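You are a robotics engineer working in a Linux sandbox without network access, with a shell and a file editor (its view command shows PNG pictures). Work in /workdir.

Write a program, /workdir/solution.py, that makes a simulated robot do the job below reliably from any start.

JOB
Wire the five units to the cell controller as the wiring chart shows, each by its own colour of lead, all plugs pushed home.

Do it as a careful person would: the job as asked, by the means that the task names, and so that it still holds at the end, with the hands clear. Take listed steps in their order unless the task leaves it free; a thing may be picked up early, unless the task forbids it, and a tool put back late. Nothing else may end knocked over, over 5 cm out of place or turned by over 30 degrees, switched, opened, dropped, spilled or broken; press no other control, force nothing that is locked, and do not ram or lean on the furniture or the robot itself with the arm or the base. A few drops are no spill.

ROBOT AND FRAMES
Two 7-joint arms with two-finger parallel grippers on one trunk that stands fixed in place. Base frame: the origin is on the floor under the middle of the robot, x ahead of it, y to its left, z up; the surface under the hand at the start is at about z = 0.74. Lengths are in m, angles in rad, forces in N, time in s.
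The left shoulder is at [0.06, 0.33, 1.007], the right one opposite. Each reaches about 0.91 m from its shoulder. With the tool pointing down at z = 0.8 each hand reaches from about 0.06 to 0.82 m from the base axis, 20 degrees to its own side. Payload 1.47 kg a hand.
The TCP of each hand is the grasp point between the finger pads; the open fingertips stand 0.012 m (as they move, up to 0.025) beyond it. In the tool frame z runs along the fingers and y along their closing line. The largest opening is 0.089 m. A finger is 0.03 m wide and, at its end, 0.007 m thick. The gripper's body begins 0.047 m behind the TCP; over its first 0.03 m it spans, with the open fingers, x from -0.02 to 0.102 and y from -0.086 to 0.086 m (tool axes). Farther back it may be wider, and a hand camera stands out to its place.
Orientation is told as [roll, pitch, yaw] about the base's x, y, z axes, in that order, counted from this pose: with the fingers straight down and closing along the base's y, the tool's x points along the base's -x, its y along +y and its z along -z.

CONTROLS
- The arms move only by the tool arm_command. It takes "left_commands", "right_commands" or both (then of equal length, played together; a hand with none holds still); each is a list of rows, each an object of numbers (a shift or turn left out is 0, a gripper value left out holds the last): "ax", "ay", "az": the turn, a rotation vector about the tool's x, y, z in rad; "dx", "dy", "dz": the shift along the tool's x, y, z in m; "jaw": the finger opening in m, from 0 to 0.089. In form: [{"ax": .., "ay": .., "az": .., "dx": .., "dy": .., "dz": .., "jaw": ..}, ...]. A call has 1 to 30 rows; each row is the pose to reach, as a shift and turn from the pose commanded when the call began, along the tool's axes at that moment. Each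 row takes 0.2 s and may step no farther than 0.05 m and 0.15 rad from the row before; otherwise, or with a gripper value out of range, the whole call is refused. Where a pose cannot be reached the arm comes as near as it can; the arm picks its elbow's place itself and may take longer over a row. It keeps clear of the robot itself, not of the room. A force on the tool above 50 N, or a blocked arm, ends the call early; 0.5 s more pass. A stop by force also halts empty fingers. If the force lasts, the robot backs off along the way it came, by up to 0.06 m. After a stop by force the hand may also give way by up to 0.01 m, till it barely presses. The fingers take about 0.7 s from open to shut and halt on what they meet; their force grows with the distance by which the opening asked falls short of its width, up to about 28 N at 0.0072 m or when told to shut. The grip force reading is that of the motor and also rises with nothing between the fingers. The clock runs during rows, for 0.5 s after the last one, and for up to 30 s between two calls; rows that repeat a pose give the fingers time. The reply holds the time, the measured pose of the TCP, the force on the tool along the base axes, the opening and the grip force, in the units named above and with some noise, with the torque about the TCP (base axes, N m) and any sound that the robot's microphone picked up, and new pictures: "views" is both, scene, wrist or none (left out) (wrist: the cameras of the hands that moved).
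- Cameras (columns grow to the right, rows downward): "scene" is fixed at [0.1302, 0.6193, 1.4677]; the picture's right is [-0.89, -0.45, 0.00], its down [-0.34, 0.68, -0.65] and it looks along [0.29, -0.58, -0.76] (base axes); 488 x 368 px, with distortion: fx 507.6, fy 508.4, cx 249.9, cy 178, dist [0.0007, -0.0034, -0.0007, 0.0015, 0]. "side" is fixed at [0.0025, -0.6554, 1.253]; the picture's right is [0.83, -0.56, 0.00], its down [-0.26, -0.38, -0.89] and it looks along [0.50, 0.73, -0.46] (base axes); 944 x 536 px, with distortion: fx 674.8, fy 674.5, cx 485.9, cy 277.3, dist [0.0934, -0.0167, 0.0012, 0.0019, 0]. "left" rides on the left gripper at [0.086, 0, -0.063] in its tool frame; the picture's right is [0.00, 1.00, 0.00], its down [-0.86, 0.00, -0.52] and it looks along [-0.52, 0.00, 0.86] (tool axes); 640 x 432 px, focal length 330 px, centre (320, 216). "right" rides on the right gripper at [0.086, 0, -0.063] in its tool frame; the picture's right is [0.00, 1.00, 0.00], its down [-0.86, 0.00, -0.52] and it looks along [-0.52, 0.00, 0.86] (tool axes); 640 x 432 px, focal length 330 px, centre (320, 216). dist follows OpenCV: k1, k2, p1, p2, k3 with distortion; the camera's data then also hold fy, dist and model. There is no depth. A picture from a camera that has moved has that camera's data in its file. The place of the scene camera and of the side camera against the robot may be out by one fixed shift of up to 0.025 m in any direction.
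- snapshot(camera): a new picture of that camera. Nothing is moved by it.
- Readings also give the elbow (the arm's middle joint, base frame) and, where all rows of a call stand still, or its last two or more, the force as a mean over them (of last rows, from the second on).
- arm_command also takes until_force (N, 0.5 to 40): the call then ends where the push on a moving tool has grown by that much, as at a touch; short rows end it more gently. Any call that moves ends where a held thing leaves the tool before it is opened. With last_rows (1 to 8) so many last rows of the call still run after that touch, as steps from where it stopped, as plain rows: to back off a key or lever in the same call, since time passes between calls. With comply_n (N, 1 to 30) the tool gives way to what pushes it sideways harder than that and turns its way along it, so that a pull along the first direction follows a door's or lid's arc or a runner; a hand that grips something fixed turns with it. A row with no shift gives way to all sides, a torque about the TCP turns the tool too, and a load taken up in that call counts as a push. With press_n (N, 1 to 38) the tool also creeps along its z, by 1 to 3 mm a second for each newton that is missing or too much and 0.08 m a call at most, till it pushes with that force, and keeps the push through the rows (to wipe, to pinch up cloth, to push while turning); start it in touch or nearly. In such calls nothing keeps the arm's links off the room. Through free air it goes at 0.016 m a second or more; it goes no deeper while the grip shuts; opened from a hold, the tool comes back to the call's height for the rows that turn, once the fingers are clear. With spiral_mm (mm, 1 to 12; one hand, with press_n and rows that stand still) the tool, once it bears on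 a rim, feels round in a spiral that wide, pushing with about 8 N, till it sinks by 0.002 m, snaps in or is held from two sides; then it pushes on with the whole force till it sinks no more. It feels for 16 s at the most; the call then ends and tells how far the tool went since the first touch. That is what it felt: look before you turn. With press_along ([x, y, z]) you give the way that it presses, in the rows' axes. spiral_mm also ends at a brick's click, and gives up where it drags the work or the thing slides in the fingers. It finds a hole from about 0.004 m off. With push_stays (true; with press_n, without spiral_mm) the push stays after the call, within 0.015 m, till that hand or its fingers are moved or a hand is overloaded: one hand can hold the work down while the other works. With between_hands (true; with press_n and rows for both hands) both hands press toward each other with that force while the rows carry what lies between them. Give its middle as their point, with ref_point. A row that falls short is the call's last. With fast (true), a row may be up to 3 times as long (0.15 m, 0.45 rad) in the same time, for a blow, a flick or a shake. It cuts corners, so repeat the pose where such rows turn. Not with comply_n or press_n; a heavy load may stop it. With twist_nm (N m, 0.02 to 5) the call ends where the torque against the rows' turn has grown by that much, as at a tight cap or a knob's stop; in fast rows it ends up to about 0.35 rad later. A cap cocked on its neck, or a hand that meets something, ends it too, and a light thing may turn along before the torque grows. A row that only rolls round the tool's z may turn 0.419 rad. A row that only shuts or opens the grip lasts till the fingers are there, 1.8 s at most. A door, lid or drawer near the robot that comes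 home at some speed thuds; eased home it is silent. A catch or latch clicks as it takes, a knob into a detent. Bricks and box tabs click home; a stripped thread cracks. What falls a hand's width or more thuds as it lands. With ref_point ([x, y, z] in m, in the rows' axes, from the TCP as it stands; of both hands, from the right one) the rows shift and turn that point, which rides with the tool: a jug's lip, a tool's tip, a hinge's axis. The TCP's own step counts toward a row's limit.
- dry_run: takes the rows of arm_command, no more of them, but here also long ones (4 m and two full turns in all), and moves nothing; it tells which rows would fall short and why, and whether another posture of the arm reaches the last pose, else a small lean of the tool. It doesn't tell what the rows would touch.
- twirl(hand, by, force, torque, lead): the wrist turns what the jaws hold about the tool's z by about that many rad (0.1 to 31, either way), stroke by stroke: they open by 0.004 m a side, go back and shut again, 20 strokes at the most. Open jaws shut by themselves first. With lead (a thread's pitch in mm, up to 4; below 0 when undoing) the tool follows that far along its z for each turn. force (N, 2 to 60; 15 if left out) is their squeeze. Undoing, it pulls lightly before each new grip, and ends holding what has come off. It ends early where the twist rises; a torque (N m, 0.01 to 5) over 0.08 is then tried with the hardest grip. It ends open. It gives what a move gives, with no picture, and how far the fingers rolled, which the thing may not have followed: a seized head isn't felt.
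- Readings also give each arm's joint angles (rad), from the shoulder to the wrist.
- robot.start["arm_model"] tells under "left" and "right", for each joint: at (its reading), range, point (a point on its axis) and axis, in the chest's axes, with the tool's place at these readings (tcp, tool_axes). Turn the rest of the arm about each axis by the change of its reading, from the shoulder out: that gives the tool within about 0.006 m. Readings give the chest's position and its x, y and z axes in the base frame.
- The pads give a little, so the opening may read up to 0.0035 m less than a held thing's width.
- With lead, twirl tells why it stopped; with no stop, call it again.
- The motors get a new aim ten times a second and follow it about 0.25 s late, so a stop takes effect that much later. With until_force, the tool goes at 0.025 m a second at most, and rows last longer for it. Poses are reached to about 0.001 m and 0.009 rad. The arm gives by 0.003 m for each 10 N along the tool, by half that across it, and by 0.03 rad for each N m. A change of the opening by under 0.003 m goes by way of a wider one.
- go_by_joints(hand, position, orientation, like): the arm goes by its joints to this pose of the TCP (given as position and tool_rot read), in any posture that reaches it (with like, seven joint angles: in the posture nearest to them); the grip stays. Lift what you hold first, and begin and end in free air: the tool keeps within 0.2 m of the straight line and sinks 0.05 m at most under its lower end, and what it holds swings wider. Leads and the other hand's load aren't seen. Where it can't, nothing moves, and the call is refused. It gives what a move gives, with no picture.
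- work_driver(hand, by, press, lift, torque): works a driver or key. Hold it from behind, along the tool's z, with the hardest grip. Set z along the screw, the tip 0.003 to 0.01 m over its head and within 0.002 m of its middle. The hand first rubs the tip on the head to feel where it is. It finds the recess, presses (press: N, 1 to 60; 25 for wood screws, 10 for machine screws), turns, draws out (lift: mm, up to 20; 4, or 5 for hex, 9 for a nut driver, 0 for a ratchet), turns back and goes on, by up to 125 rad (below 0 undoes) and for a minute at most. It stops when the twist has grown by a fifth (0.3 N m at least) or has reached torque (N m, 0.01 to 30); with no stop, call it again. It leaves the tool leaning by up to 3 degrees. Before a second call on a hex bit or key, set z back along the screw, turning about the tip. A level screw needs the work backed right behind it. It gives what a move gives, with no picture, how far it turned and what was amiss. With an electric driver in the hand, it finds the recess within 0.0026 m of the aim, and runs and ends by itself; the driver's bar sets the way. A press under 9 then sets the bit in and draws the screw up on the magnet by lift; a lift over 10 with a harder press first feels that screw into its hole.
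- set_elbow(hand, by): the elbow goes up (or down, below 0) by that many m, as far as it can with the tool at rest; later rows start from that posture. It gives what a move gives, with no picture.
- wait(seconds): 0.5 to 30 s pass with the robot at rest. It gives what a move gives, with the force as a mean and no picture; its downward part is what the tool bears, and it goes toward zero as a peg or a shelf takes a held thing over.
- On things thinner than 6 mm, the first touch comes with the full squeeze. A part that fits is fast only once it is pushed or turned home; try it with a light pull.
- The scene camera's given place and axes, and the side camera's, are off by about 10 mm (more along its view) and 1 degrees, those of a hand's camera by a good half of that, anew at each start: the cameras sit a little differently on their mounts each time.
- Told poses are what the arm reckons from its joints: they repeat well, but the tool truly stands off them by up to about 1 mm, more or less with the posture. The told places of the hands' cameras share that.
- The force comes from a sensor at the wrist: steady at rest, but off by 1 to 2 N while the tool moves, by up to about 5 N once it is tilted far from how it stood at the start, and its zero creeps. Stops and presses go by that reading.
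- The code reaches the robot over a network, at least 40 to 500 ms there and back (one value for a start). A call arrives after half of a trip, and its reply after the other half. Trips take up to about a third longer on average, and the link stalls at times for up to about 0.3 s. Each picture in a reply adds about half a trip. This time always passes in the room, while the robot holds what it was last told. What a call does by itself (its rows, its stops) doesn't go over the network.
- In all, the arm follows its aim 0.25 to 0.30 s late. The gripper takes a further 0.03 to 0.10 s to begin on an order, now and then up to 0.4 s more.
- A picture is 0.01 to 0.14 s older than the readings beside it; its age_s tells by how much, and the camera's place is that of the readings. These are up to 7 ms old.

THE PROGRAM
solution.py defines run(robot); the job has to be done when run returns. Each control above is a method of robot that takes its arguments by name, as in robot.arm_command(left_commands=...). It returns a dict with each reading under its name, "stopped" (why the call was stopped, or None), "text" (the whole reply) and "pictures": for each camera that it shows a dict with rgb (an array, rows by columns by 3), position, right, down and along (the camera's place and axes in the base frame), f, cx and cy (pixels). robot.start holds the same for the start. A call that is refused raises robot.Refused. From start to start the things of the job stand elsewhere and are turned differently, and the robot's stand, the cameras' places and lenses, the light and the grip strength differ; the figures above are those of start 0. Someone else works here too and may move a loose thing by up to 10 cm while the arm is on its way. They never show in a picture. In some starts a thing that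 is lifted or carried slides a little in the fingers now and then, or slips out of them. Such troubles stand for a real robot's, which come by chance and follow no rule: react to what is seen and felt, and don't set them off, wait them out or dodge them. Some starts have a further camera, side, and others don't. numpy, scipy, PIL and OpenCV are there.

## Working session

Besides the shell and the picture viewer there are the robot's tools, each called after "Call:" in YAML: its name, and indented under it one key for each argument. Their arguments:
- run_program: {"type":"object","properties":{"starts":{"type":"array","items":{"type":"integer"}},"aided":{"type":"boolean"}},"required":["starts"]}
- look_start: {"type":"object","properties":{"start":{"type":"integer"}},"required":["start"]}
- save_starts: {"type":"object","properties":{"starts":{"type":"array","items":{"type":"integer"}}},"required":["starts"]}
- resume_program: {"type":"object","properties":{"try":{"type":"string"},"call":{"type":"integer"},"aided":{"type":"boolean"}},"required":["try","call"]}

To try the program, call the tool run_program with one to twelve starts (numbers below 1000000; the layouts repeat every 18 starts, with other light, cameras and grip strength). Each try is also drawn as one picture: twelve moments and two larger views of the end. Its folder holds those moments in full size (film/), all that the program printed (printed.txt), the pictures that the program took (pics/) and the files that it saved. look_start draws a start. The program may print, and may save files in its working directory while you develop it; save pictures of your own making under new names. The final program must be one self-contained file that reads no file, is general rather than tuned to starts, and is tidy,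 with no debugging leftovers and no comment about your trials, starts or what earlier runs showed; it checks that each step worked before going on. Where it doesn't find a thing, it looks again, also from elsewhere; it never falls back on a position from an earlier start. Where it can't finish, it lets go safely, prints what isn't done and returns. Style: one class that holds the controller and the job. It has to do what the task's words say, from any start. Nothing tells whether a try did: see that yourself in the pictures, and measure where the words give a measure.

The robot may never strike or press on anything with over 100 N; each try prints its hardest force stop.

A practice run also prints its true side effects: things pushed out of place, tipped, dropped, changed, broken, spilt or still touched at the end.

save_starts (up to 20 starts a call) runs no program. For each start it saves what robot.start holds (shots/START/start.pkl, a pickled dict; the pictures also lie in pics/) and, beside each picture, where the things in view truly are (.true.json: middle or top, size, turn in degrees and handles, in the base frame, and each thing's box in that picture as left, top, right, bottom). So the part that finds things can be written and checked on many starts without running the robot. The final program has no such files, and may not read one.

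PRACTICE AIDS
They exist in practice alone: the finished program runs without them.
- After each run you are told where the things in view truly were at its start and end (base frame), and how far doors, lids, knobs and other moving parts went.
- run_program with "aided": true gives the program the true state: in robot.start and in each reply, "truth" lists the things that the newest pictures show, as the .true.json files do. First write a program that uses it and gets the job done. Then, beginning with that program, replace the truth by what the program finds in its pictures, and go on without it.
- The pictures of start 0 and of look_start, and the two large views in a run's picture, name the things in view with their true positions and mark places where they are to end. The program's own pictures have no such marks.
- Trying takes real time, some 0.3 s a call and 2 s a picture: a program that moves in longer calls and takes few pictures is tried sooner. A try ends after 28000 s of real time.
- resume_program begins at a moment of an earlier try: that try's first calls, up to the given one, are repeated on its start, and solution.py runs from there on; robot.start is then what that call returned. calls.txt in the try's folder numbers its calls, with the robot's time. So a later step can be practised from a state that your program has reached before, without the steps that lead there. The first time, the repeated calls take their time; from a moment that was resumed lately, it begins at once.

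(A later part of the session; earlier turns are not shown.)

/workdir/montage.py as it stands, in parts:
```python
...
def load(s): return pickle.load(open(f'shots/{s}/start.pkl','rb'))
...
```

View /workdir/tmp/m_side_0.png

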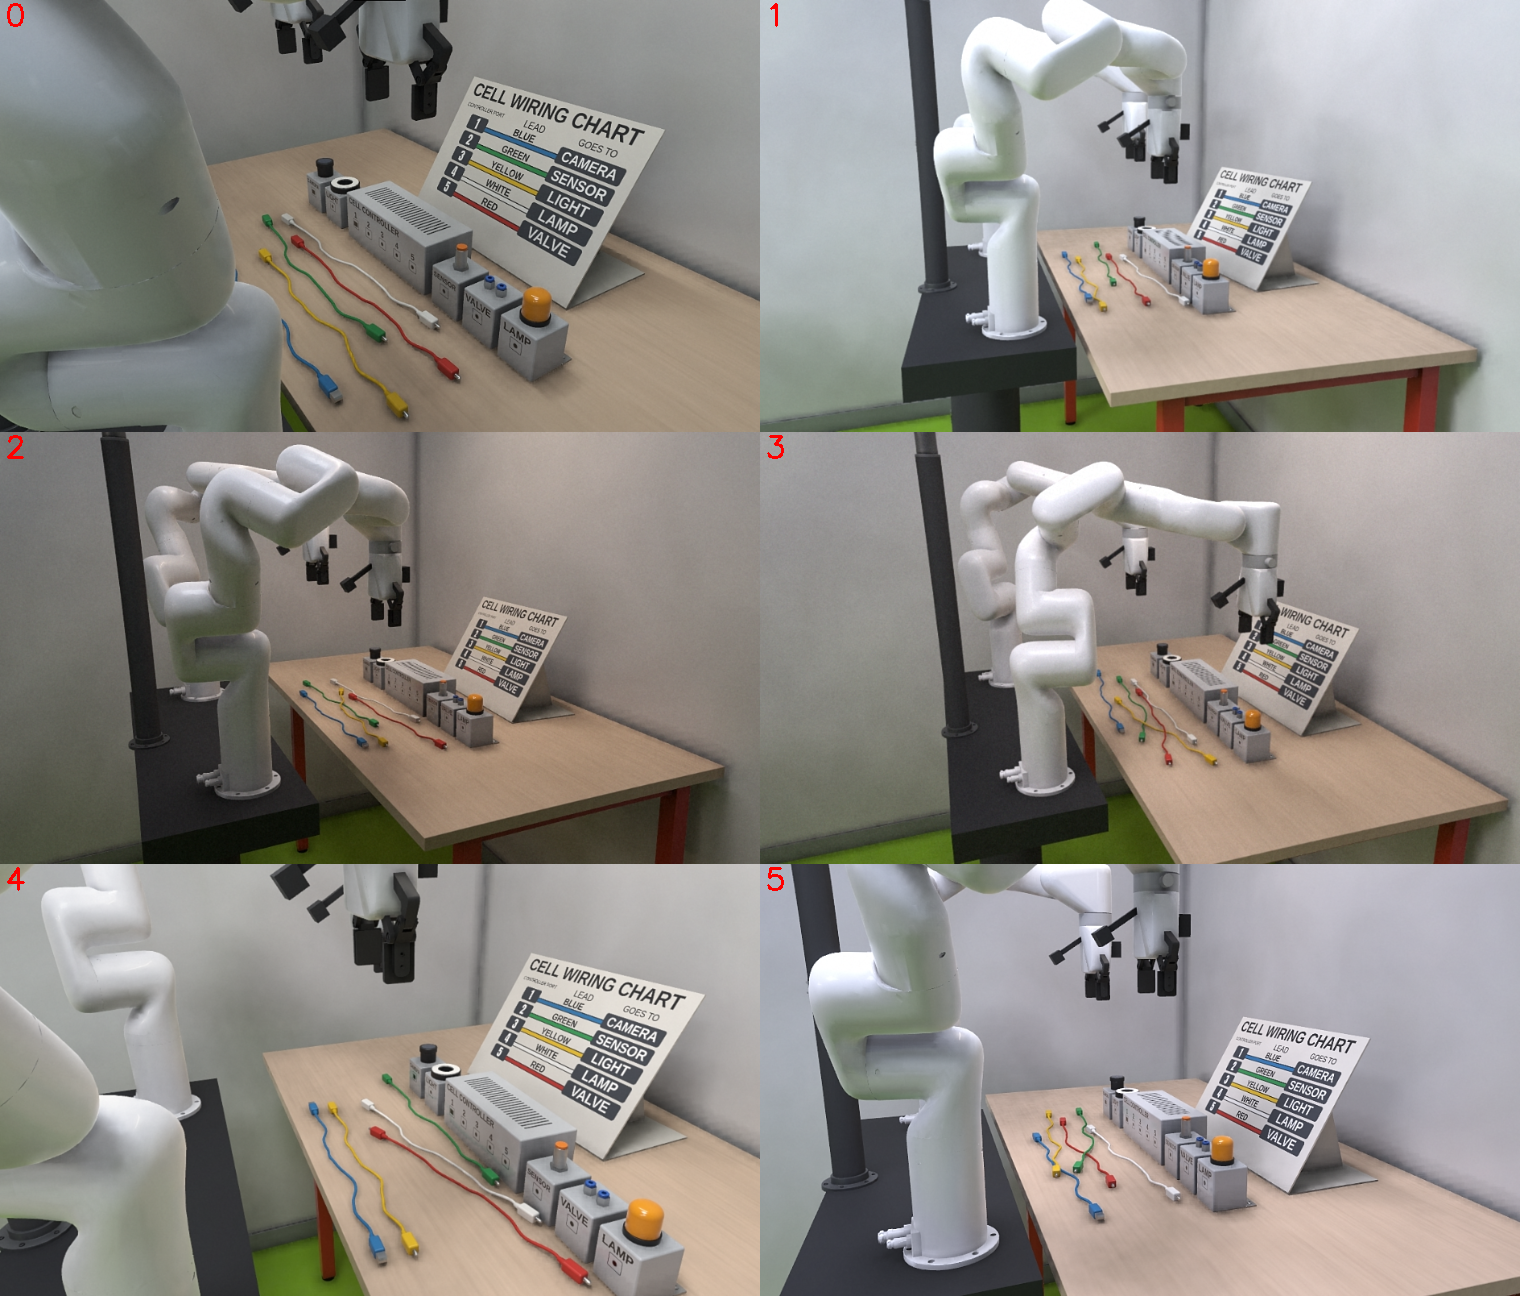

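View /workdir/tmp/m_side_1.png

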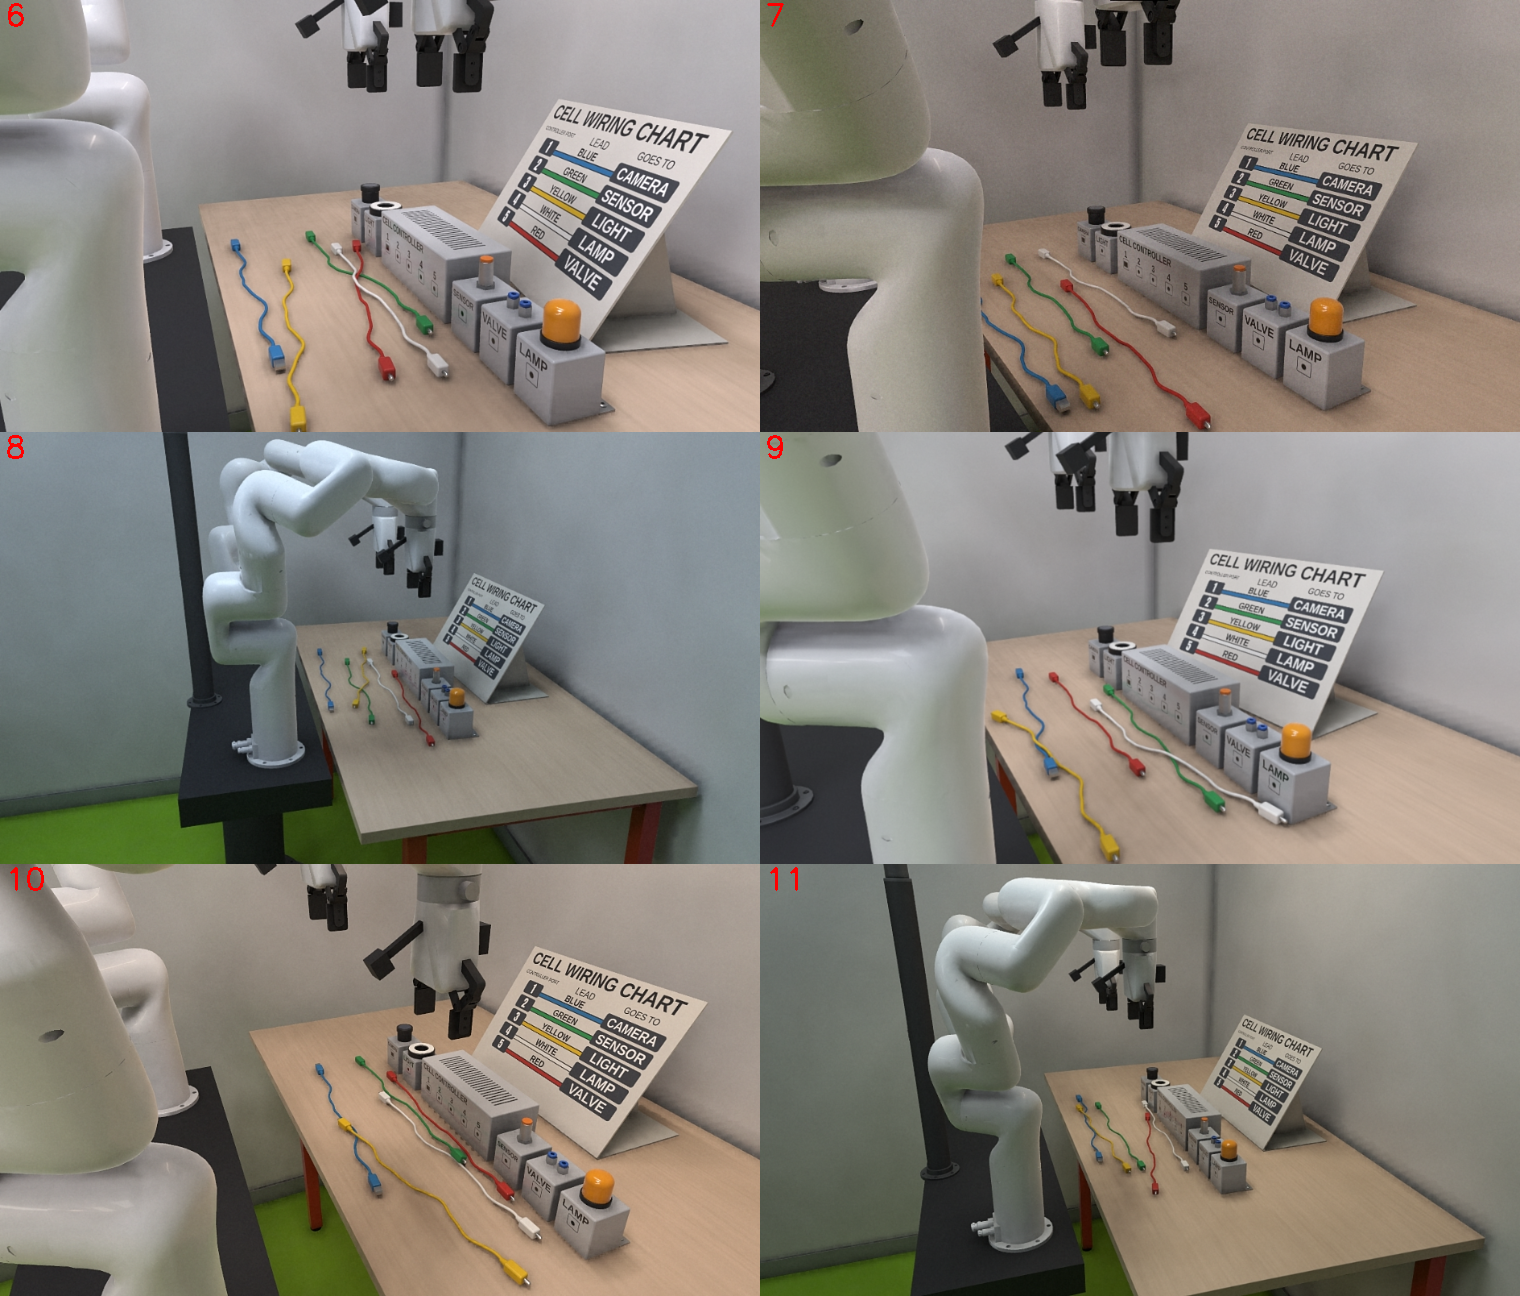

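View /workdir/tmp/m_side_2.png

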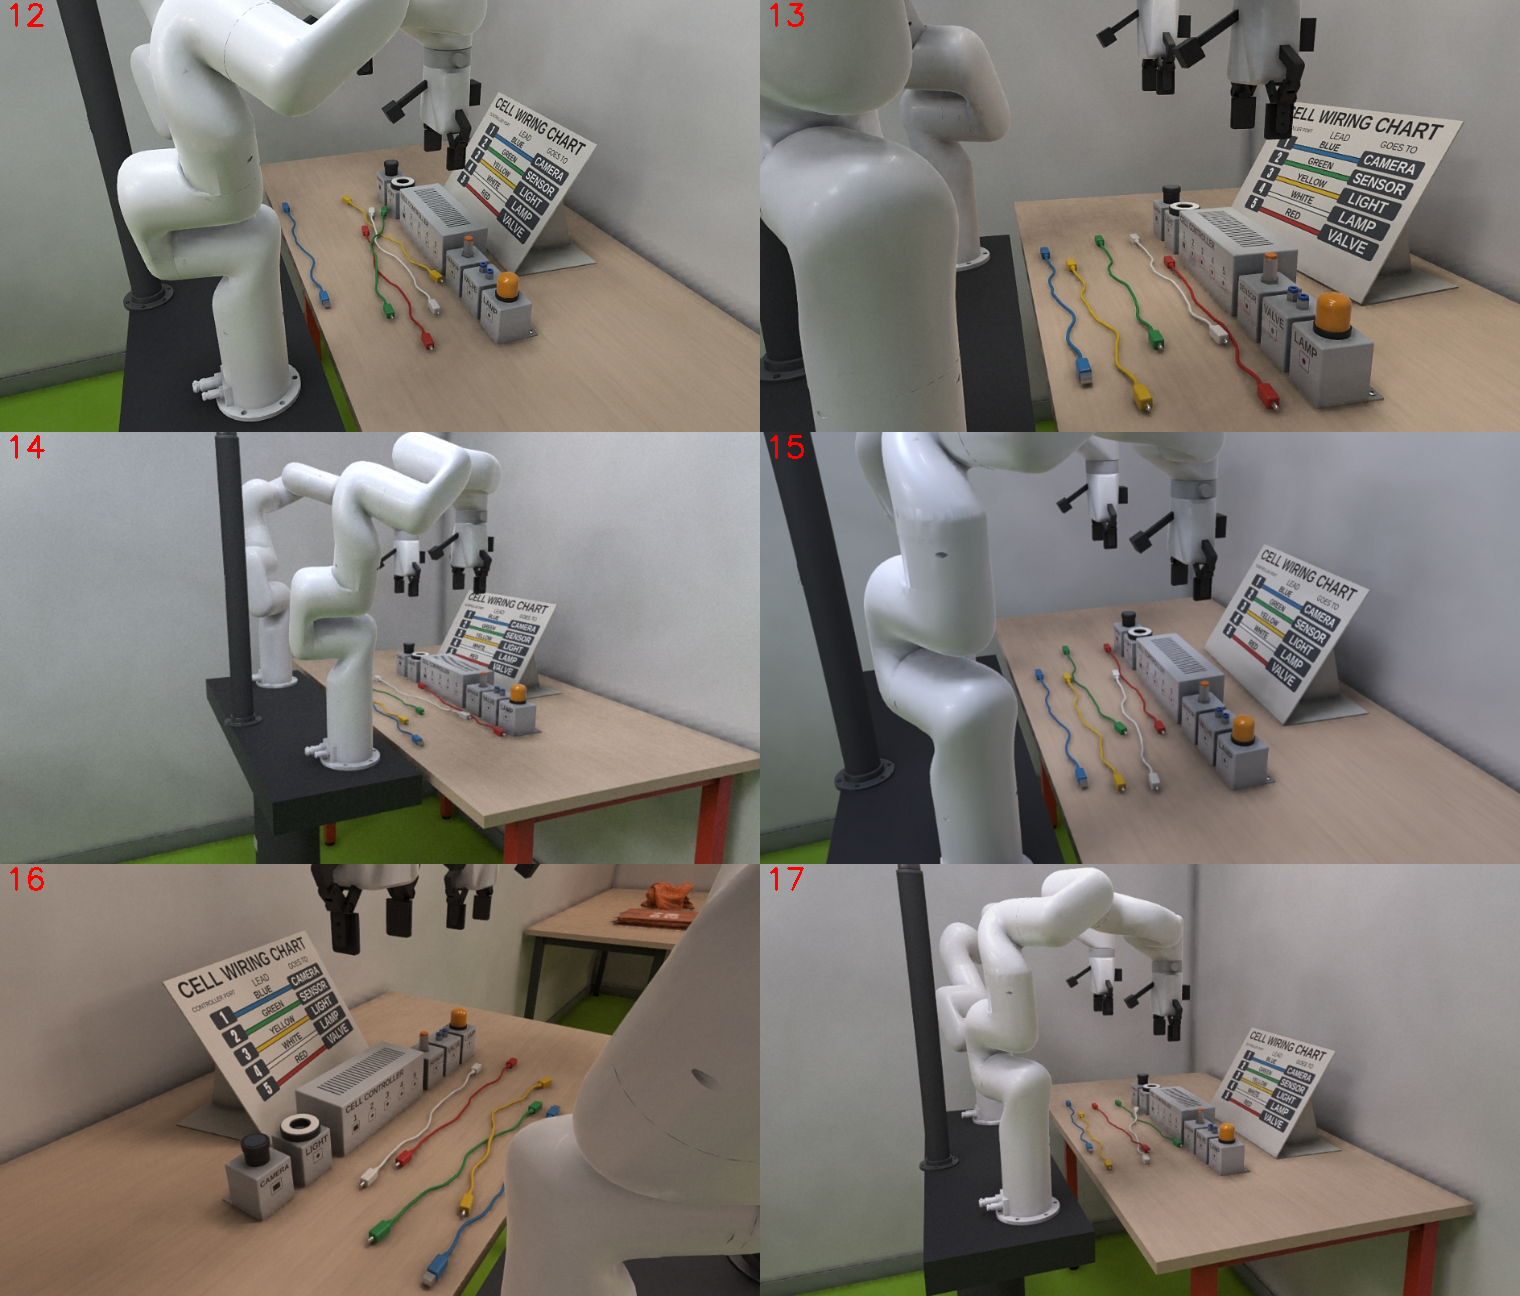

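View /workdir/tmp/m_right_0.png

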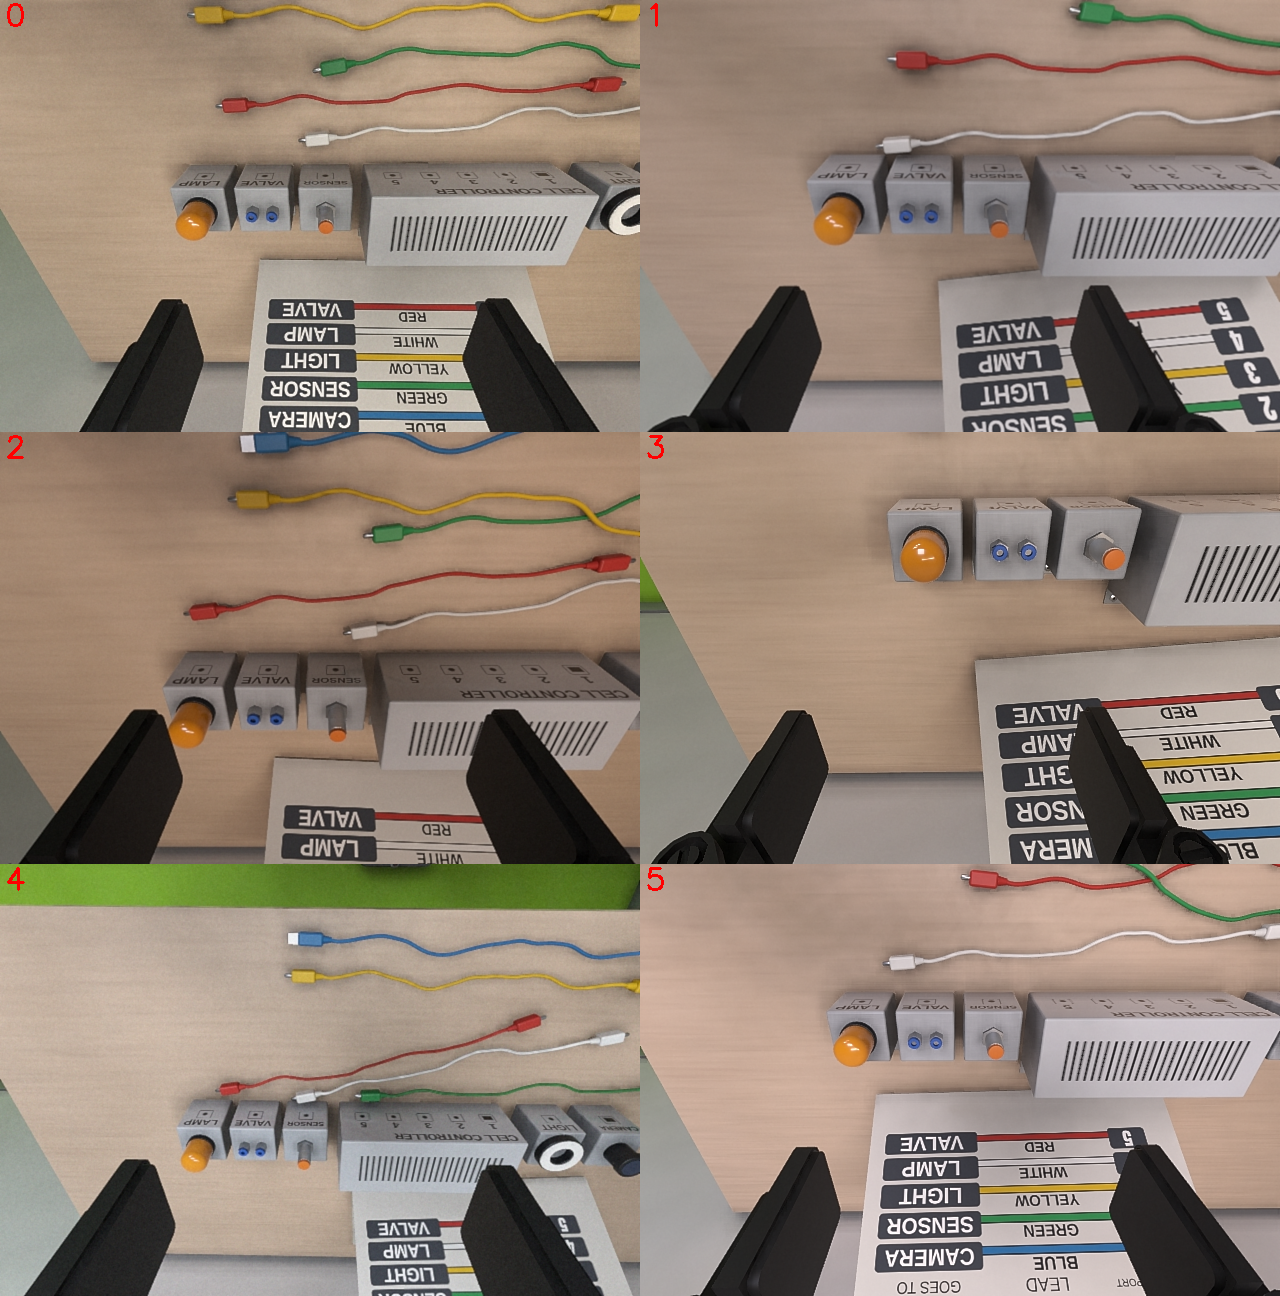

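```bash
cd /workdir; cat > tr.py <<'E'
import json,glob,pickle
import numpy as np
for s in range(18):
    t=json.load(open(f'shots/{s}/pics/000_scene.true.json'))['things']
    d=pickle.load(open(f'shots/{s}/start.pkl','rb'))
    print(s,'L',d['left_position'],'R',d['right_position'], 'chest', d['chest position'], [ (x['centre'],x['yaw']) for x in t if 'chart' in x['name']])
    print('   ',' '.join(f"{x['name'][0]}({x['centre'][0]:.3f},{x['centre'][1]:.3f},{x['centre'][2]:.3f},{x['yaw']:.0f})" for x in t if 'plug' in x['name']))
    print('   ', set(x['name'] for x in t if 'plug' not in x['name'] and 'lead' not in x['name']))
E
python3 tr.py
```

```text
0 L [0.4056, 0.2223, 1.0909] R [0.371, -0.1254, 1.093] chest [-0.0, -0.0002, 1.007] [([0.715, -0.02, 0.873], -91.0)]
    b(0.217,0.261,0.747,1) b(0.228,-0.171,0.747,-179) y(0.286,0.184,0.747,0) y(0.284,-0.245,0.747,-180) g(0.343,0.313,0.747,-6) g(0.335,-0.115,0.747,-170) r(0.356,0.197,0.747,3) r(0.377,-0.232,0.747,-177) w(0.379,0.293,0.747,5) w(0.419,-0.134,0.747,-175)
    {'wiring chart'}
1 L [0.4387, 0.1471, 1.0473] R [0.4087, -0.2173, 1.0294] chest [0.0002, -0.0, 1.0069] [([0.707, -0.018, 0.873], -82.0)]
    b(0.242,0.234,0.747,-1) b(0.234,-0.199,0.747,179) y(0.271,0.163,0.747,-2) y(0.254,-0.266,0.747,178) g(0.361,0.339,0.747,-6) g(0.318,-0.088,0.747,174) r(0.365,0.173,0.747,-1) r(0.358,-0.256,0.747,179) w(0.404,0.150,0.747,5) w(0.441,-0.278,0.747,-175)
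    {'wiring chart'}
2 L [0.3637, 0.1458, 1.0906] R [0.4222, -0.1905, 1.0261] chest [0.0001, -0.0001, 1.007] []
    b(0.325,0.198,0.747,2) b(0.339,-0.235,0.747,-178) y(0.432,0.169,0.748,-20) y(0.384,-0.254,0.747,-180) g(0.364,0.301,0.747,8) g(0.415,-0.125,0.747,-173) r(0.445,0.106,0.747,7) r(0.498,-0.320,0.747,-173) w(0.448,0.282,0.747,10) w(0.522,-0.142,0.747,-170)
    set()
3 L [0.431, 0.1678, 1.0447] R [0.5444, -0.3511, 1.0337] chest [0.0001, -0.0001, 1.007] [([0.781, -0.111, 0.873], -86.0)]
    b(0.339,0.290,0.747,-7) b(0.286,-0.140,0.747,177) y(0.333,0.041,0.747,4) y(0.433,-0.373,0.747,-168) g(0.386,0.209,0.747,-5) g(0.322,-0.209,0.747,157) r(0.410,0.082,0.747,-1) r(0.342,-0.340,0.747,167) w(0.422,0.167,0.747,2) w(0.434,-0.262,0.747,-178)
    {'wiring chart'}
4 L [0.4409, 0.1408, 1.0499] R [0.3357, -0.2019, 1.1158] chest [-0.0, 0.0, 1.0071] [([0.822, 0.072, 0.873], -86.0)]
    b(0.331,0.214,0.747,-2) b(0.317,-0.219,0.747,178) y(0.368,0.203,0.747,-1) y(0.360,-0.226,0.747,179) g(0.522,0.302,0.747,2) g(0.539,-0.127,0.747,-178) r(0.419,0.072,0.747,23) r(0.530,-0.342,0.747,-170) w(0.439,0.191,0.747,14) w(0.542,-0.226,0.747,-166)
    {'wiring chart'}
5 L [0.4186, 0.1975, 1.0605] R [0.4127, -0.2097, 1.0929] chest [-0.0001, 0.0002, 1.007] [([0.698, -0.123, 0.873], -88.0)]
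    b(0.254,0.131,0.747,2) b(0.276,-0.301,0.747,-177) y(0.316,0.326,0.747,-8) y(0.252,-0.099,0.747,168) g(0.396,0.321,0.747,-6) g(0.296,-0.092,0.748,154) r(0.335,0.239,0.747,-10) r(0.334,-0.186,0.747,175) w(0.384,0.150,0.747,5) w(0.418,-0.278,0.747,-175)
    {'wiring chart'}
6 L [0.4398, 0.146, 1.0445] R [0.4389, -0.1481, 1.0648] chest [-0.0001, -0.0002, 1.007] [([0.706, -0.065, 0.873], -100.0)]
    b(0.229,0.294,0.747,0) b(0.228,-0.139,0.747,180) y(0.297,0.155,0.747,-10) y(0.226,-0.269,0.747,170) g(0.370,0.292,0.747,-2) g(0.425,-0.128,0.747,177) r(0.436,0.207,0.747,-13) r(0.340,-0.211,0.747,173) w(0.398,0.204,0.747,-1) w(0.398,-0.225,0.747,-180)
    {'wiring chart'}
7 L [0.3774, 0.105, 1.0653] R [0.3255, -0.2179, 1.1274] chest [0.0001, 0.0001, 1.007] []
    b(0.209,0.200,0.747,0) b(0.208,-0.233,0.747,180) y(0.263,0.177,0.747,-3) y(0.241,-0.252,0.747,177) g(0.319,0.277,0.747,-2) g(0.305,-0.152,0.747,178) r(0.356,0.080,0.747,-4) r(0.325,-0.348,0.747,176) w(0.389,0.273,0.747,3) w(0.411,-0.156,0.747,-177)
    set()
8 L [0.4314, 0.1673, 1.0502] R [0.4403, -0.1422, 1.0589] chest [-0.0, 0.0, 1.007] [([0.706, 0.026, 0.873], -87.0)]
    b(0.248,0.312,0.747,-4) b(0.216,-0.120,0.747,176) y(0.395,0.294,0.747,-13) y(0.283,-0.120,0.747,159) g(0.320,0.202,0.747,-8) g(0.302,-0.222,0.747,169) r(0.439,0.066,0.747,-4) r(0.410,-0.362,0.747,176) w(0.389,0.182,0.747,1) w(0.393,-0.248,0.747,-179)
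    {'wiring chart'}
9 L [0.3722, 0.1215, 1.1131] R [0.3599, -0.1531, 1.089] chest [0.0001, -0.0, 1.0073] [([0.706, 0.019, 0.873], -83.0)]
    b(0.305,0.337,0.747,-9) b(0.236,-0.089,0.747,175) y(0.212,0.127,0.747,20) y(0.238,-0.297,0.747,176) g(0.436,0.149,0.747,-4) g(0.397,-0.279,0.747,179) r(0.363,0.276,0.747,-2) r(0.347,-0.153,0.747,178) w(0.384,0.090,0.747,-2) w(0.445,-0.333,0.747,-169)
    {'wiring chart'}
10 L [0.3715, 0.1243, 1.1266] R [0.4425, -0.1361, 1.0347] chest [-0.0001, -0.0002, 1.007] []
    b(0.392,0.328,0.747,-5) b(0.352,-0.103,0.747,175) y(0.366,0.082,0.747,12) y(0.453,-0.339,0.747,-168) g(0.495,0.331,0.747,3) g(0.514,-0.098,0.750,-179) r(0.532,0.225,0.747,0) r(0.535,-0.205,0.747,179) w(0.478,0.144,0.747,5) w(0.519,-0.284,0.747,-175)
    set()
11 L [0.3843, 0.2584, 1.0776] R [0.3724, -0.1208, 1.1152] chest [0.0001, -0.0, 1.007] []
    b(0.307,0.381,0.747,2) b(0.280,-0.052,0.747,177) y(0.292,0.297,0.747,7) y(0.331,-0.132,0.747,-176) g(0.353,0.300,0.747,2) g(0.369,-0.130,0.747,-178) r(0.474,0.167,0.747,-14) r(0.368,-0.249,0.747,166) w(0.495,0.267,0.747,-3) w(0.472,-0.162,0.747,177)
    set()
12 L [0.3677, 0.1342, 1.1243] R [0.4263, -0.1812, 1.0305] chest [-0.0001, 0.0002, 1.0071] [([0.694, 0.028, 0.873], -93.0)]
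    b(0.214,0.303,0.747,-1) b(0.210,-0.130,0.747,179) y(0.371,0.293,0.747,13) y(0.440,-0.130,0.747,-169) g(0.440,0.194,0.747,-23) g(0.312,-0.211,0.747,177) r(0.365,0.110,0.747,-9) r(0.345,-0.316,0.747,176) w(0.409,0.200,0.748,-17) w(0.396,-0.226,0.747,177)
    {'wiring chart'}
13 L [0.4378, 0.3057, 1.0473] R [0.455, -0.0847, 1.0236] chest [0.0002, 0.0, 1.007] [([0.72, 0.183, 0.873], -82.0)]
    b(0.221,0.308,0.747,1) b(0.226,-0.125,0.747,-179) y(0.260,0.232,0.747,3) y(0.279,-0.198,0.747,-177) g(0.332,0.354,0.747,0) g(0.328,-0.075,0.747,180) r(0.430,0.199,0.747,-2) r(0.411,-0.230,0.747,177) w(0.403,0.346,0.747,2) w(0.412,-0.083,0.747,-176)
    {'wiring chart'}
14 L [0.4281, 0.1755, 1.0281] R [0.4175, -0.2, 1.0772] chest [0.0001, 0.0001, 1.0068] [([0.69, 0.092, 0.873], -86.0)]
    b(0.262,0.128,0.748,-5) b(0.232,-0.303,0.747,177) y(0.248,0.260,0.747,2) y(0.261,-0.168,0.747,-179) g(0.333,0.311,0.747,-14) g(0.333,-0.115,0.747,178) r(0.447,0.100,0.747,-2) r(0.433,-0.329,0.747,178) w(0.359,0.230,0.747,3) w(0.421,-0.195,0.747,-170)
    {'wiring chart'}
15 L [0.4326, 0.3855, 1.0297] R [0.4594, -0.0568, 1.0338] chest [0.0001, -0.0001, 1.007] [([0.756, 0.103, 0.873], -94.0)]
    b(0.240,0.291,0.747,-1) b(0.231,-0.142,0.747,179) y(0.297,0.251,0.747,-1) y(0.286,-0.179,0.747,178) g(0.332,0.417,0.747,-3) g(0.342,-0.011,0.747,-170) r(0.435,0.396,0.747,-3) r(0.414,-0.033,0.747,177) w(0.407,0.228,0.747,-9) w(0.341,-0.196,0.747,171)
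    {'wiring chart'}
16 L [0.3468, 0.182, 1.1175] R [0.4187, -0.1972, 1.0726] chest [-0.0, 0.0, 1.0069] [([0.714, -0.01, 0.873], -77.0)]
    b(0.216,0.243,0.747,0) b(0.218,-0.190,0.747,-180) y(0.238,0.121,0.747,15) y(0.271,-0.297,0.747,163) g(0.307,0.233,0.747,-6) g(0.251,-0.191,0.747,173) r(0.367,0.082,0.747,-1) r(0.361,-0.348,0.747,179) w(0.386,0.151,0.747,4) w(0.414,-0.277,0.747,-176)
    {'wiring chart'}
17 L [0.3874, 0.2531, 1.0711] R [0.4535, -0.093, 1.0467] chest [0.0, -0.0, 1.0067] [([0.784, -0.047, 0.873], -91.0)]
    b(0.302,0.399,0.747,-5) b(0.263,-0.032,0.747,176) y(0.311,0.261,0.747,-3) y(0.275,-0.167,0.747,175) g(0.458,0.346,0.747,1) g(0.491,-0.082,0.747,-176) r(0.376,0.336,0.747,3) r(0.398,-0.093,0.747,-178) w(0.488,0.247,0.748,-22) w(0.373,-0.164,0.747,171)
    {'wiring chart'}
```

```bash
cd /workdir; mkdir -p dev; cat > dev/base.py <<'E'
import numpy as np, cv2, pickle, time
from scipy.spatial.transform import Rotation as Rot
R0 = np.diag([-1.0, 1.0, -1.0])
def rpy(r=0,p=0,y=0): return Rot.from_euler('xyz',[r,p,y]).as_matrix() @ R0
class Dev:
    def __init__(s, robot):
        s.r=robot; s.last=robot.start; s.log=[]; s.shots=[]
    def pose(s,h):
        return np.array(s.last[h+'_position']), rpy(*s.last[h+'_tool_rot'])
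    def rows(s,h,p,R,jaw=None,step=0.04,ang=0.14):
        p0,Rn=s.pose(h)
        d=Rn.T@(np.array(p)-p0); w=Rot.from_matrix(Rn.T@R).as_rotvec()
        n=int(max(1,np.ceil(np.linalg.norm(d)/step),np.ceil(np.linalg.norm(w)/ang)))
        out=[]
        for i in range(1,n+1):
            f=i/n
            r=dict(dx=d[0]*f,dy=d[1]*f,dz=d[2]*f,ax=w[0]*f,ay=w[1]*f,az=w[2]*f)
            r={k:float(v) for k,v in r.items()}
            if jaw is not None: r['jaw']=jaw
            out.append(r)
        return out
    def move(s,h,p,R,jaw=None,step=0.04,hold=0,**kw):
        rows=s.rows(h,p,R,jaw,step); rows+= [rows[-1]]*hold
        s.last=s.r.arm_command(**{h+'_commands':rows},**kw)
        s.show(h)
        return s.last
    def show(s,h):
        l=s.last
        print('t',l['t'],h,l[h+'_position'],l[h+'_tool_rot'],'F',l[h+'_force'],'w',l[h+'_gripper_width'],l[h+'_gripper_force'],'stop',l['stopped'])
    def snap(s,cam,tag=''):
        r=s.r.snapshot(camera=cam)
        s.shots.append(dict(tag=tag,cam=cam,pic=r['pictures'][cam],read={k:v for k,v in s.last.items() if k not in('pictures','truth')},truth=r.get('truth')))
        return r
    def save(s):
        pickle.dump(s.shots,open('shots.pkl','wb'))
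E
cat dev/base.py > solution.py; cat >> solution.py <<'E'
def run(robot):
    d=Dev(robot)
    print(dir(robot))
    r=d.move('left',[0.33,0.33,1.05],rpy(),jaw=0.089)
    print(r['text']); print(r.keys())
    for p,R in [([0.33,-0.10,0.92],rpy(0,-0.3,0)),([0.38,-0.05,0.85],rpy(0,-0.4,0)),([0.40,0.05,0.82],rpy(0,-0.4,0)),([0.42,-0.03,0.80],rpy(0,-0.25,0)),([0.40,-0.14,0.82],rpy(0,-0.4,0)),([0.40,-0.24,0.82],rpy(0,-0.4,0)),([0.284,-0.245,0.80],rpy(0,0,-1.57)),([0.284,-0.235,0.79],rpy(0,0,0)),([0.24,-0.171,0.79],rpy(0,0,0)),([0.228,-0.171,0.79],rpy(0,0,-1.57))]:
        d.move('right',p,R,hold=2)
        r=d.snap('right')
    print(r['text']); print(r.keys())
    d.snap('side'); d.snap('scene')
    d.move('right',[0.3,-0.3,1.0],rpy(),jaw=0.025)
    d.snap('right')
    for p,R in [([0.33,0.15,0.92],rpy(0,-0.3,0)),([0.40,0.22,0.82],rpy(0,-0.4,0)),([0.40,0.08,0.82],rpy(0,-0.4,0))]:
        d.move('left',p,R,hold=2)
        d.snap('left')
    d.snap('side'); d.snap('scene')
    d.save()
E
```

```text
(no output)
```

Call:
run_program:
  starts: [0]
  aided: true

```text
start 0: the program ran to its end; ended at 46 s after 33 calls; force stops 0; side effects: none; picture: runs/003_start0/film.png
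truly, at the start (base frame, m): blue lead middle [0.223, 0.045, 0.743]; blue plug middle [0.217, 0.261, 0.747], turned 1.0 degrees; blue plug middle [0.228, -0.171, 0.747], turned -179.0 degrees; yellow lead middle [0.285, -0.031, 0.743]; yellow plug middle [0.286, 0.184, 0.747], turned 0.0 degrees; yellow plug middle [0.284, -0.245, 0.747], turned -180.0 degrees; green lead middle [0.326, 0.099, 0.743]; green plug middle [0.343, 0.313, 0.747], turned -6.0 degrees; green plug middle [0.335, -0.115, 0.747], turned -170.0 degrees; red lead middle [0.367, -0.017, 0.743]; red plug middle [0.356, 0.197, 0.747], turned 3.0 degrees; red plug middle [0.377, -0.232, 0.747], turned -177.0 degrees; white lead middle [0.399, 0.079, 0.743]; white plug middle [0.379, 0.293, 0.747], turned 5.0 degrees; white plug middle [0.419, -0.134, 0.747], turned -175.0 degrees; wiring chart middle [0.715, -0.02, 0.873], turned -91.0 degrees
truly, at the end (base frame, m): blue lead middle [0.223, 0.045, 0.743]; blue plug middle [0.217, 0.261, 0.747], turned 1.0 degrees; blue plug middle [0.228, -0.171, 0.747], turned -179.0 degrees; yellow lead middle [0.285, -0.031, 0.743]; yellow plug middle [0.286, 0.184, 0.747], turned 0.0 degrees; yellow plug middle [0.284, -0.245, 0.747], turned -180.0 degrees; green lead middle [0.326, 0.099, 0.743]; green plug middle [0.343, 0.313, 0.747], turned -6.0 degrees; green plug middle [0.335, -0.115, 0.747], turned -170.0 degrees; red lead middle [0.367, -0.017, 0.743]; red plug middle [0.356, 0.197, 0.747], turned 3.0 degrees; red plug middle [0.377, -0.232, 0.747], turned -177.0 degrees; white lead middle [0.399, 0.079, 0.743]; white plug middle [0.379, 0.293, 0.747], turned 5.0 degrees; white plug middle [0.419, -0.134, 0.747], turned -175.0 degrees; wiring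 chart middle [0.715, -0.02, 0.873], turned -91.0 degrees
17, -0.787, -0.351, 2.409, -0.244, 1.492, -2.855]
left_elbow: [-0.0811, 0.4309, 1.2492]
right_position: [0.371, -0.1253, 1.093]
right_tool_rot: [0.0, 0.0, 0.0]
right_force: [0.9, 0.0, -0.1]
right_torque: [0.0, 0.14, 0.0]
right_gripper_width: 0.0888
right_gripper_force: 0.2
right_joint angles: [1.044, -0.386, -0.367, 2.033, -0.136, 1.473, -2.428]
right_elbow: [0.0439, -0.3951, 1.297]
left joints allow a turn about the tool's z of: [1.571, -6.283]
chest position: [-0.0, -0.0002, 1.007]
chest axes: [[1.0, 0.0001, 0.0], [-0.0001, 1.0, 0.0], [0.0, 0.0, 1.0]]
dict_keys(['stopped', 'text', 't', 'left_position', 'left_tool_rot', 'left_force', 'left_torque', 'left_gripper_width', 'left_gripper_force', 'left_joint angles', 'left_elbow', 'right_position', 'right_tool_rot', 'right_force', 'right_torque', 'right_gripper_width', 'right_gripper_force', 'right_joint angles', 'right_elbow', "left joints allow a turn about the tool's z of", 'chest position', 'chest axes', 'truth', 'pictures'])
t 4.0 right [0.3301, -0.1001, 0.9197] [0.0, -0.302, 0.0] F [0.3, -0.4, -0.1] w 0.0888 0.1 stop None
t 6.4 right [0.3798, -0.0504, 0.8498] [0.002, -0.4, 0.003] F [0.2, -0.2, -0.1] w 0.0888 0.0 stop None
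t 8.9 right [0.4007, 0.0502, 0.8194] [0.002, -0.398, -0.003] F [0.3, -0.1, 0.2] w 0.0888 0.1 stop None
t 11.3 right [0.4196, -0.0305, 0.8009] [0.0, -0.251, -0.004] F [-0.2, -0.2, 0.1] w 0.0888 0.0 stop None
t 13.6 right [0.3996, -0.1397, 0.8201] [-0.002, -0.398, 0.005] F [0.0, -0.3, 0.0] w 0.0888 0.0 stop None
t 16.0 right [0.4004, -0.2398, 0.8201] [-0.002, -0.398, -0.002] F [0.5, 0.1, -0.2] w 0.0888 0.0 stop None
t 20.2 right [0.2839, -0.2459, 0.8001] [0.004, -0.004, -1.567] F [0.3, 0.2, 0.2] w 0.0888 0.0 stop None
t 24.3 right [0.284, -0.2345, 0.7902] [0.004, 0.001, -0.002] F [-0.2, -0.4, 0.3] w 0.0888 0.1 stop None
t 26.6 right [0.2398, -0.1713, 0.7895] [0.002, 0.001, -0.002] F [0.1, -0.1, 0.0] w 0.0888 0.0 stop None
t 30.8 right [0.2281, -0.1708, 0.79] [0.002, 0.0, -1.566] F [0.2, -0.1, -0.1] w 0.0888 0.2 stop None
taken
dict_keys(['stopped', 'text', 'taken', 'truth', 'pictures'])
t 35.7 right [0.2999, -0.2999, 1.0005] [0.0, 0.005, -0.002] F [0.5, 0.2, -0.2] w 0.0248 0.0 stop None
t 38.7 left [0.3303, 0.151, 0.9197] [0.004, -0.302, -0.005] F [0.5, 0.2, 0.3] w 0.0888 0.2 stop None
t 41.3 left [0.4006, 0.2199, 0.8202] [0.002, -0.401, -0.002] F [0.0, 0.1, 0.2] w 0.0888 0.0 stop None
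t 43.9 left [0.3991, 0.0795, 0.8202] [-0.003, -0.405, 0.004] F [-0.1, 0.1, -0.3] w 0.0888 0.1 stop None
```

```bash
cd /workdir; ls -R runs/003_start0 | head -70; head -5 runs/003_start0/printed.txt; cat runs/003_start0/calls.txt | cut -c1-200 | head -10
cat > dev/mont.py <<'E'
import sys, cv2, numpy as np
def mont(ims, cols, out, scale=1.0, labels=None, rgb=True):
    h=max(i.shape[0] for i in ims); w=max(i.shape[1] for i in ims)
    T=[]
    for k,i in enumerate(ims):
        if i.ndim==2: i=np.dstack([i]*3)
        t=np.zeros((h,w,3),np.uint8); t[:i.shape[0],:i.shape[1]]=i
        if scale!=1: t=cv2.resize(t,None,fx=scale,fy=scale,interpolation=cv2.INTER_CUBIC if scale>1 else cv2.INTER_AREA)
        if labels is not None: cv2.putText(t,str(labels[k]),(4,16),0,0.5,(255,0,255),1,cv2.LINE_AA)
        T.append(t)
    while len(T)%cols: T.append(np.zeros_like(T[0]))
    M=np.vstack([np.hstack(T[i:i+cols]) for i in range(0,len(T),cols)])
    cv2.imwrite(out,M[:,:,::-1] if rgb else M)
E
python3 - <<'E'
import pickle,sys
sys.path.insert(0,'dev')
from mont import *
S=pickle.load(open('runs/003_start0/shots.pkl','rb'))
mont([s['pic']['rgb'] for s in S[:6]],2,'tmp/a.png',labels=range(6))
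mont([s['pic']['rgb'] for s in S[6:10]+[S[12],S[14]]],2,'tmp/b.png',labels=[6,7,8,9,12,14])
E
```

```text
runs/003_start0:
calls.txt
film
film.png
pics
printed.txt
shots.pkl
solution.py

runs/003_start0/film:
00_0s.png
01_6s.png
02_12s.png
03_20s.png
04_27s.png
05_32s.png
06_32s.png
07_32s.png
08_39s.png
09_44s.png
10_45s.png
11_46s.png

runs/003_start0/pics:
000_left.json
000_left.png
000_right.json
000_right.png
000_scene.json
000_scene.png
000_side.json
000_side.png
003_right.json
003_right.png
006_right.json
006_right.png
008_right.json
008_right.png
010_right.json
010_right.png
013_right.json
013_right.png
015_right.json
015_right.png
018_right.json
018_right.png
020_right.json
020_right.png
023_right.json
023_right.png
025_right.json
025_right.png
026_side.json
026_side.png
028_scene.json
028_scene.png
030_right.json
030_right.png
033_left.json
033_left.png
035_left.json
035_left.png
038_left.json
038_left.png
039_side.json
039_side.png
040_scene.json
040_scene.png
['Refused', '__class__', '__delattr__', '__dict__', '__dir__', '__doc__', '__eq__', '__firstlineno__', '__format__', '__ge__', '__getattr__', '__getattribute__', '__getstate__', '__gt__', '__hash__', '__init__', '__init_subclass__', '__le__', '__lt__', '__module__', '__ne__', '__new__', '__reduce__', '__reduce_ex__', '__repr__', '__setattr__', '__sizeof__', '__static_attributes__', '__str__', '__subclasshook__', '__weakref__', '_answer', '_n', 'start']
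t 1.7 left [0.33, 0.3299, 1.0493] [-0.002, 0.002, 0.002] F [0.0, 0.3, -0.4] w 0.0888 0.0 stop None
t: 1.7
left_position: [0.33, 0.3299, 1.0493]
left_tool_rot: [-0.002, 0.002, 0.002]
1 1.7 s arm_command
2 4.0 s arm_command
3 4.4 s snapshot
4 6.4 s arm_command
5 6.8 s snapshot
6 8.9 s arm_command
7 9.2 s snapshot
8 11.3 s arm_command
9 11.6 s snapshot
10 13.6 s arm_command
```

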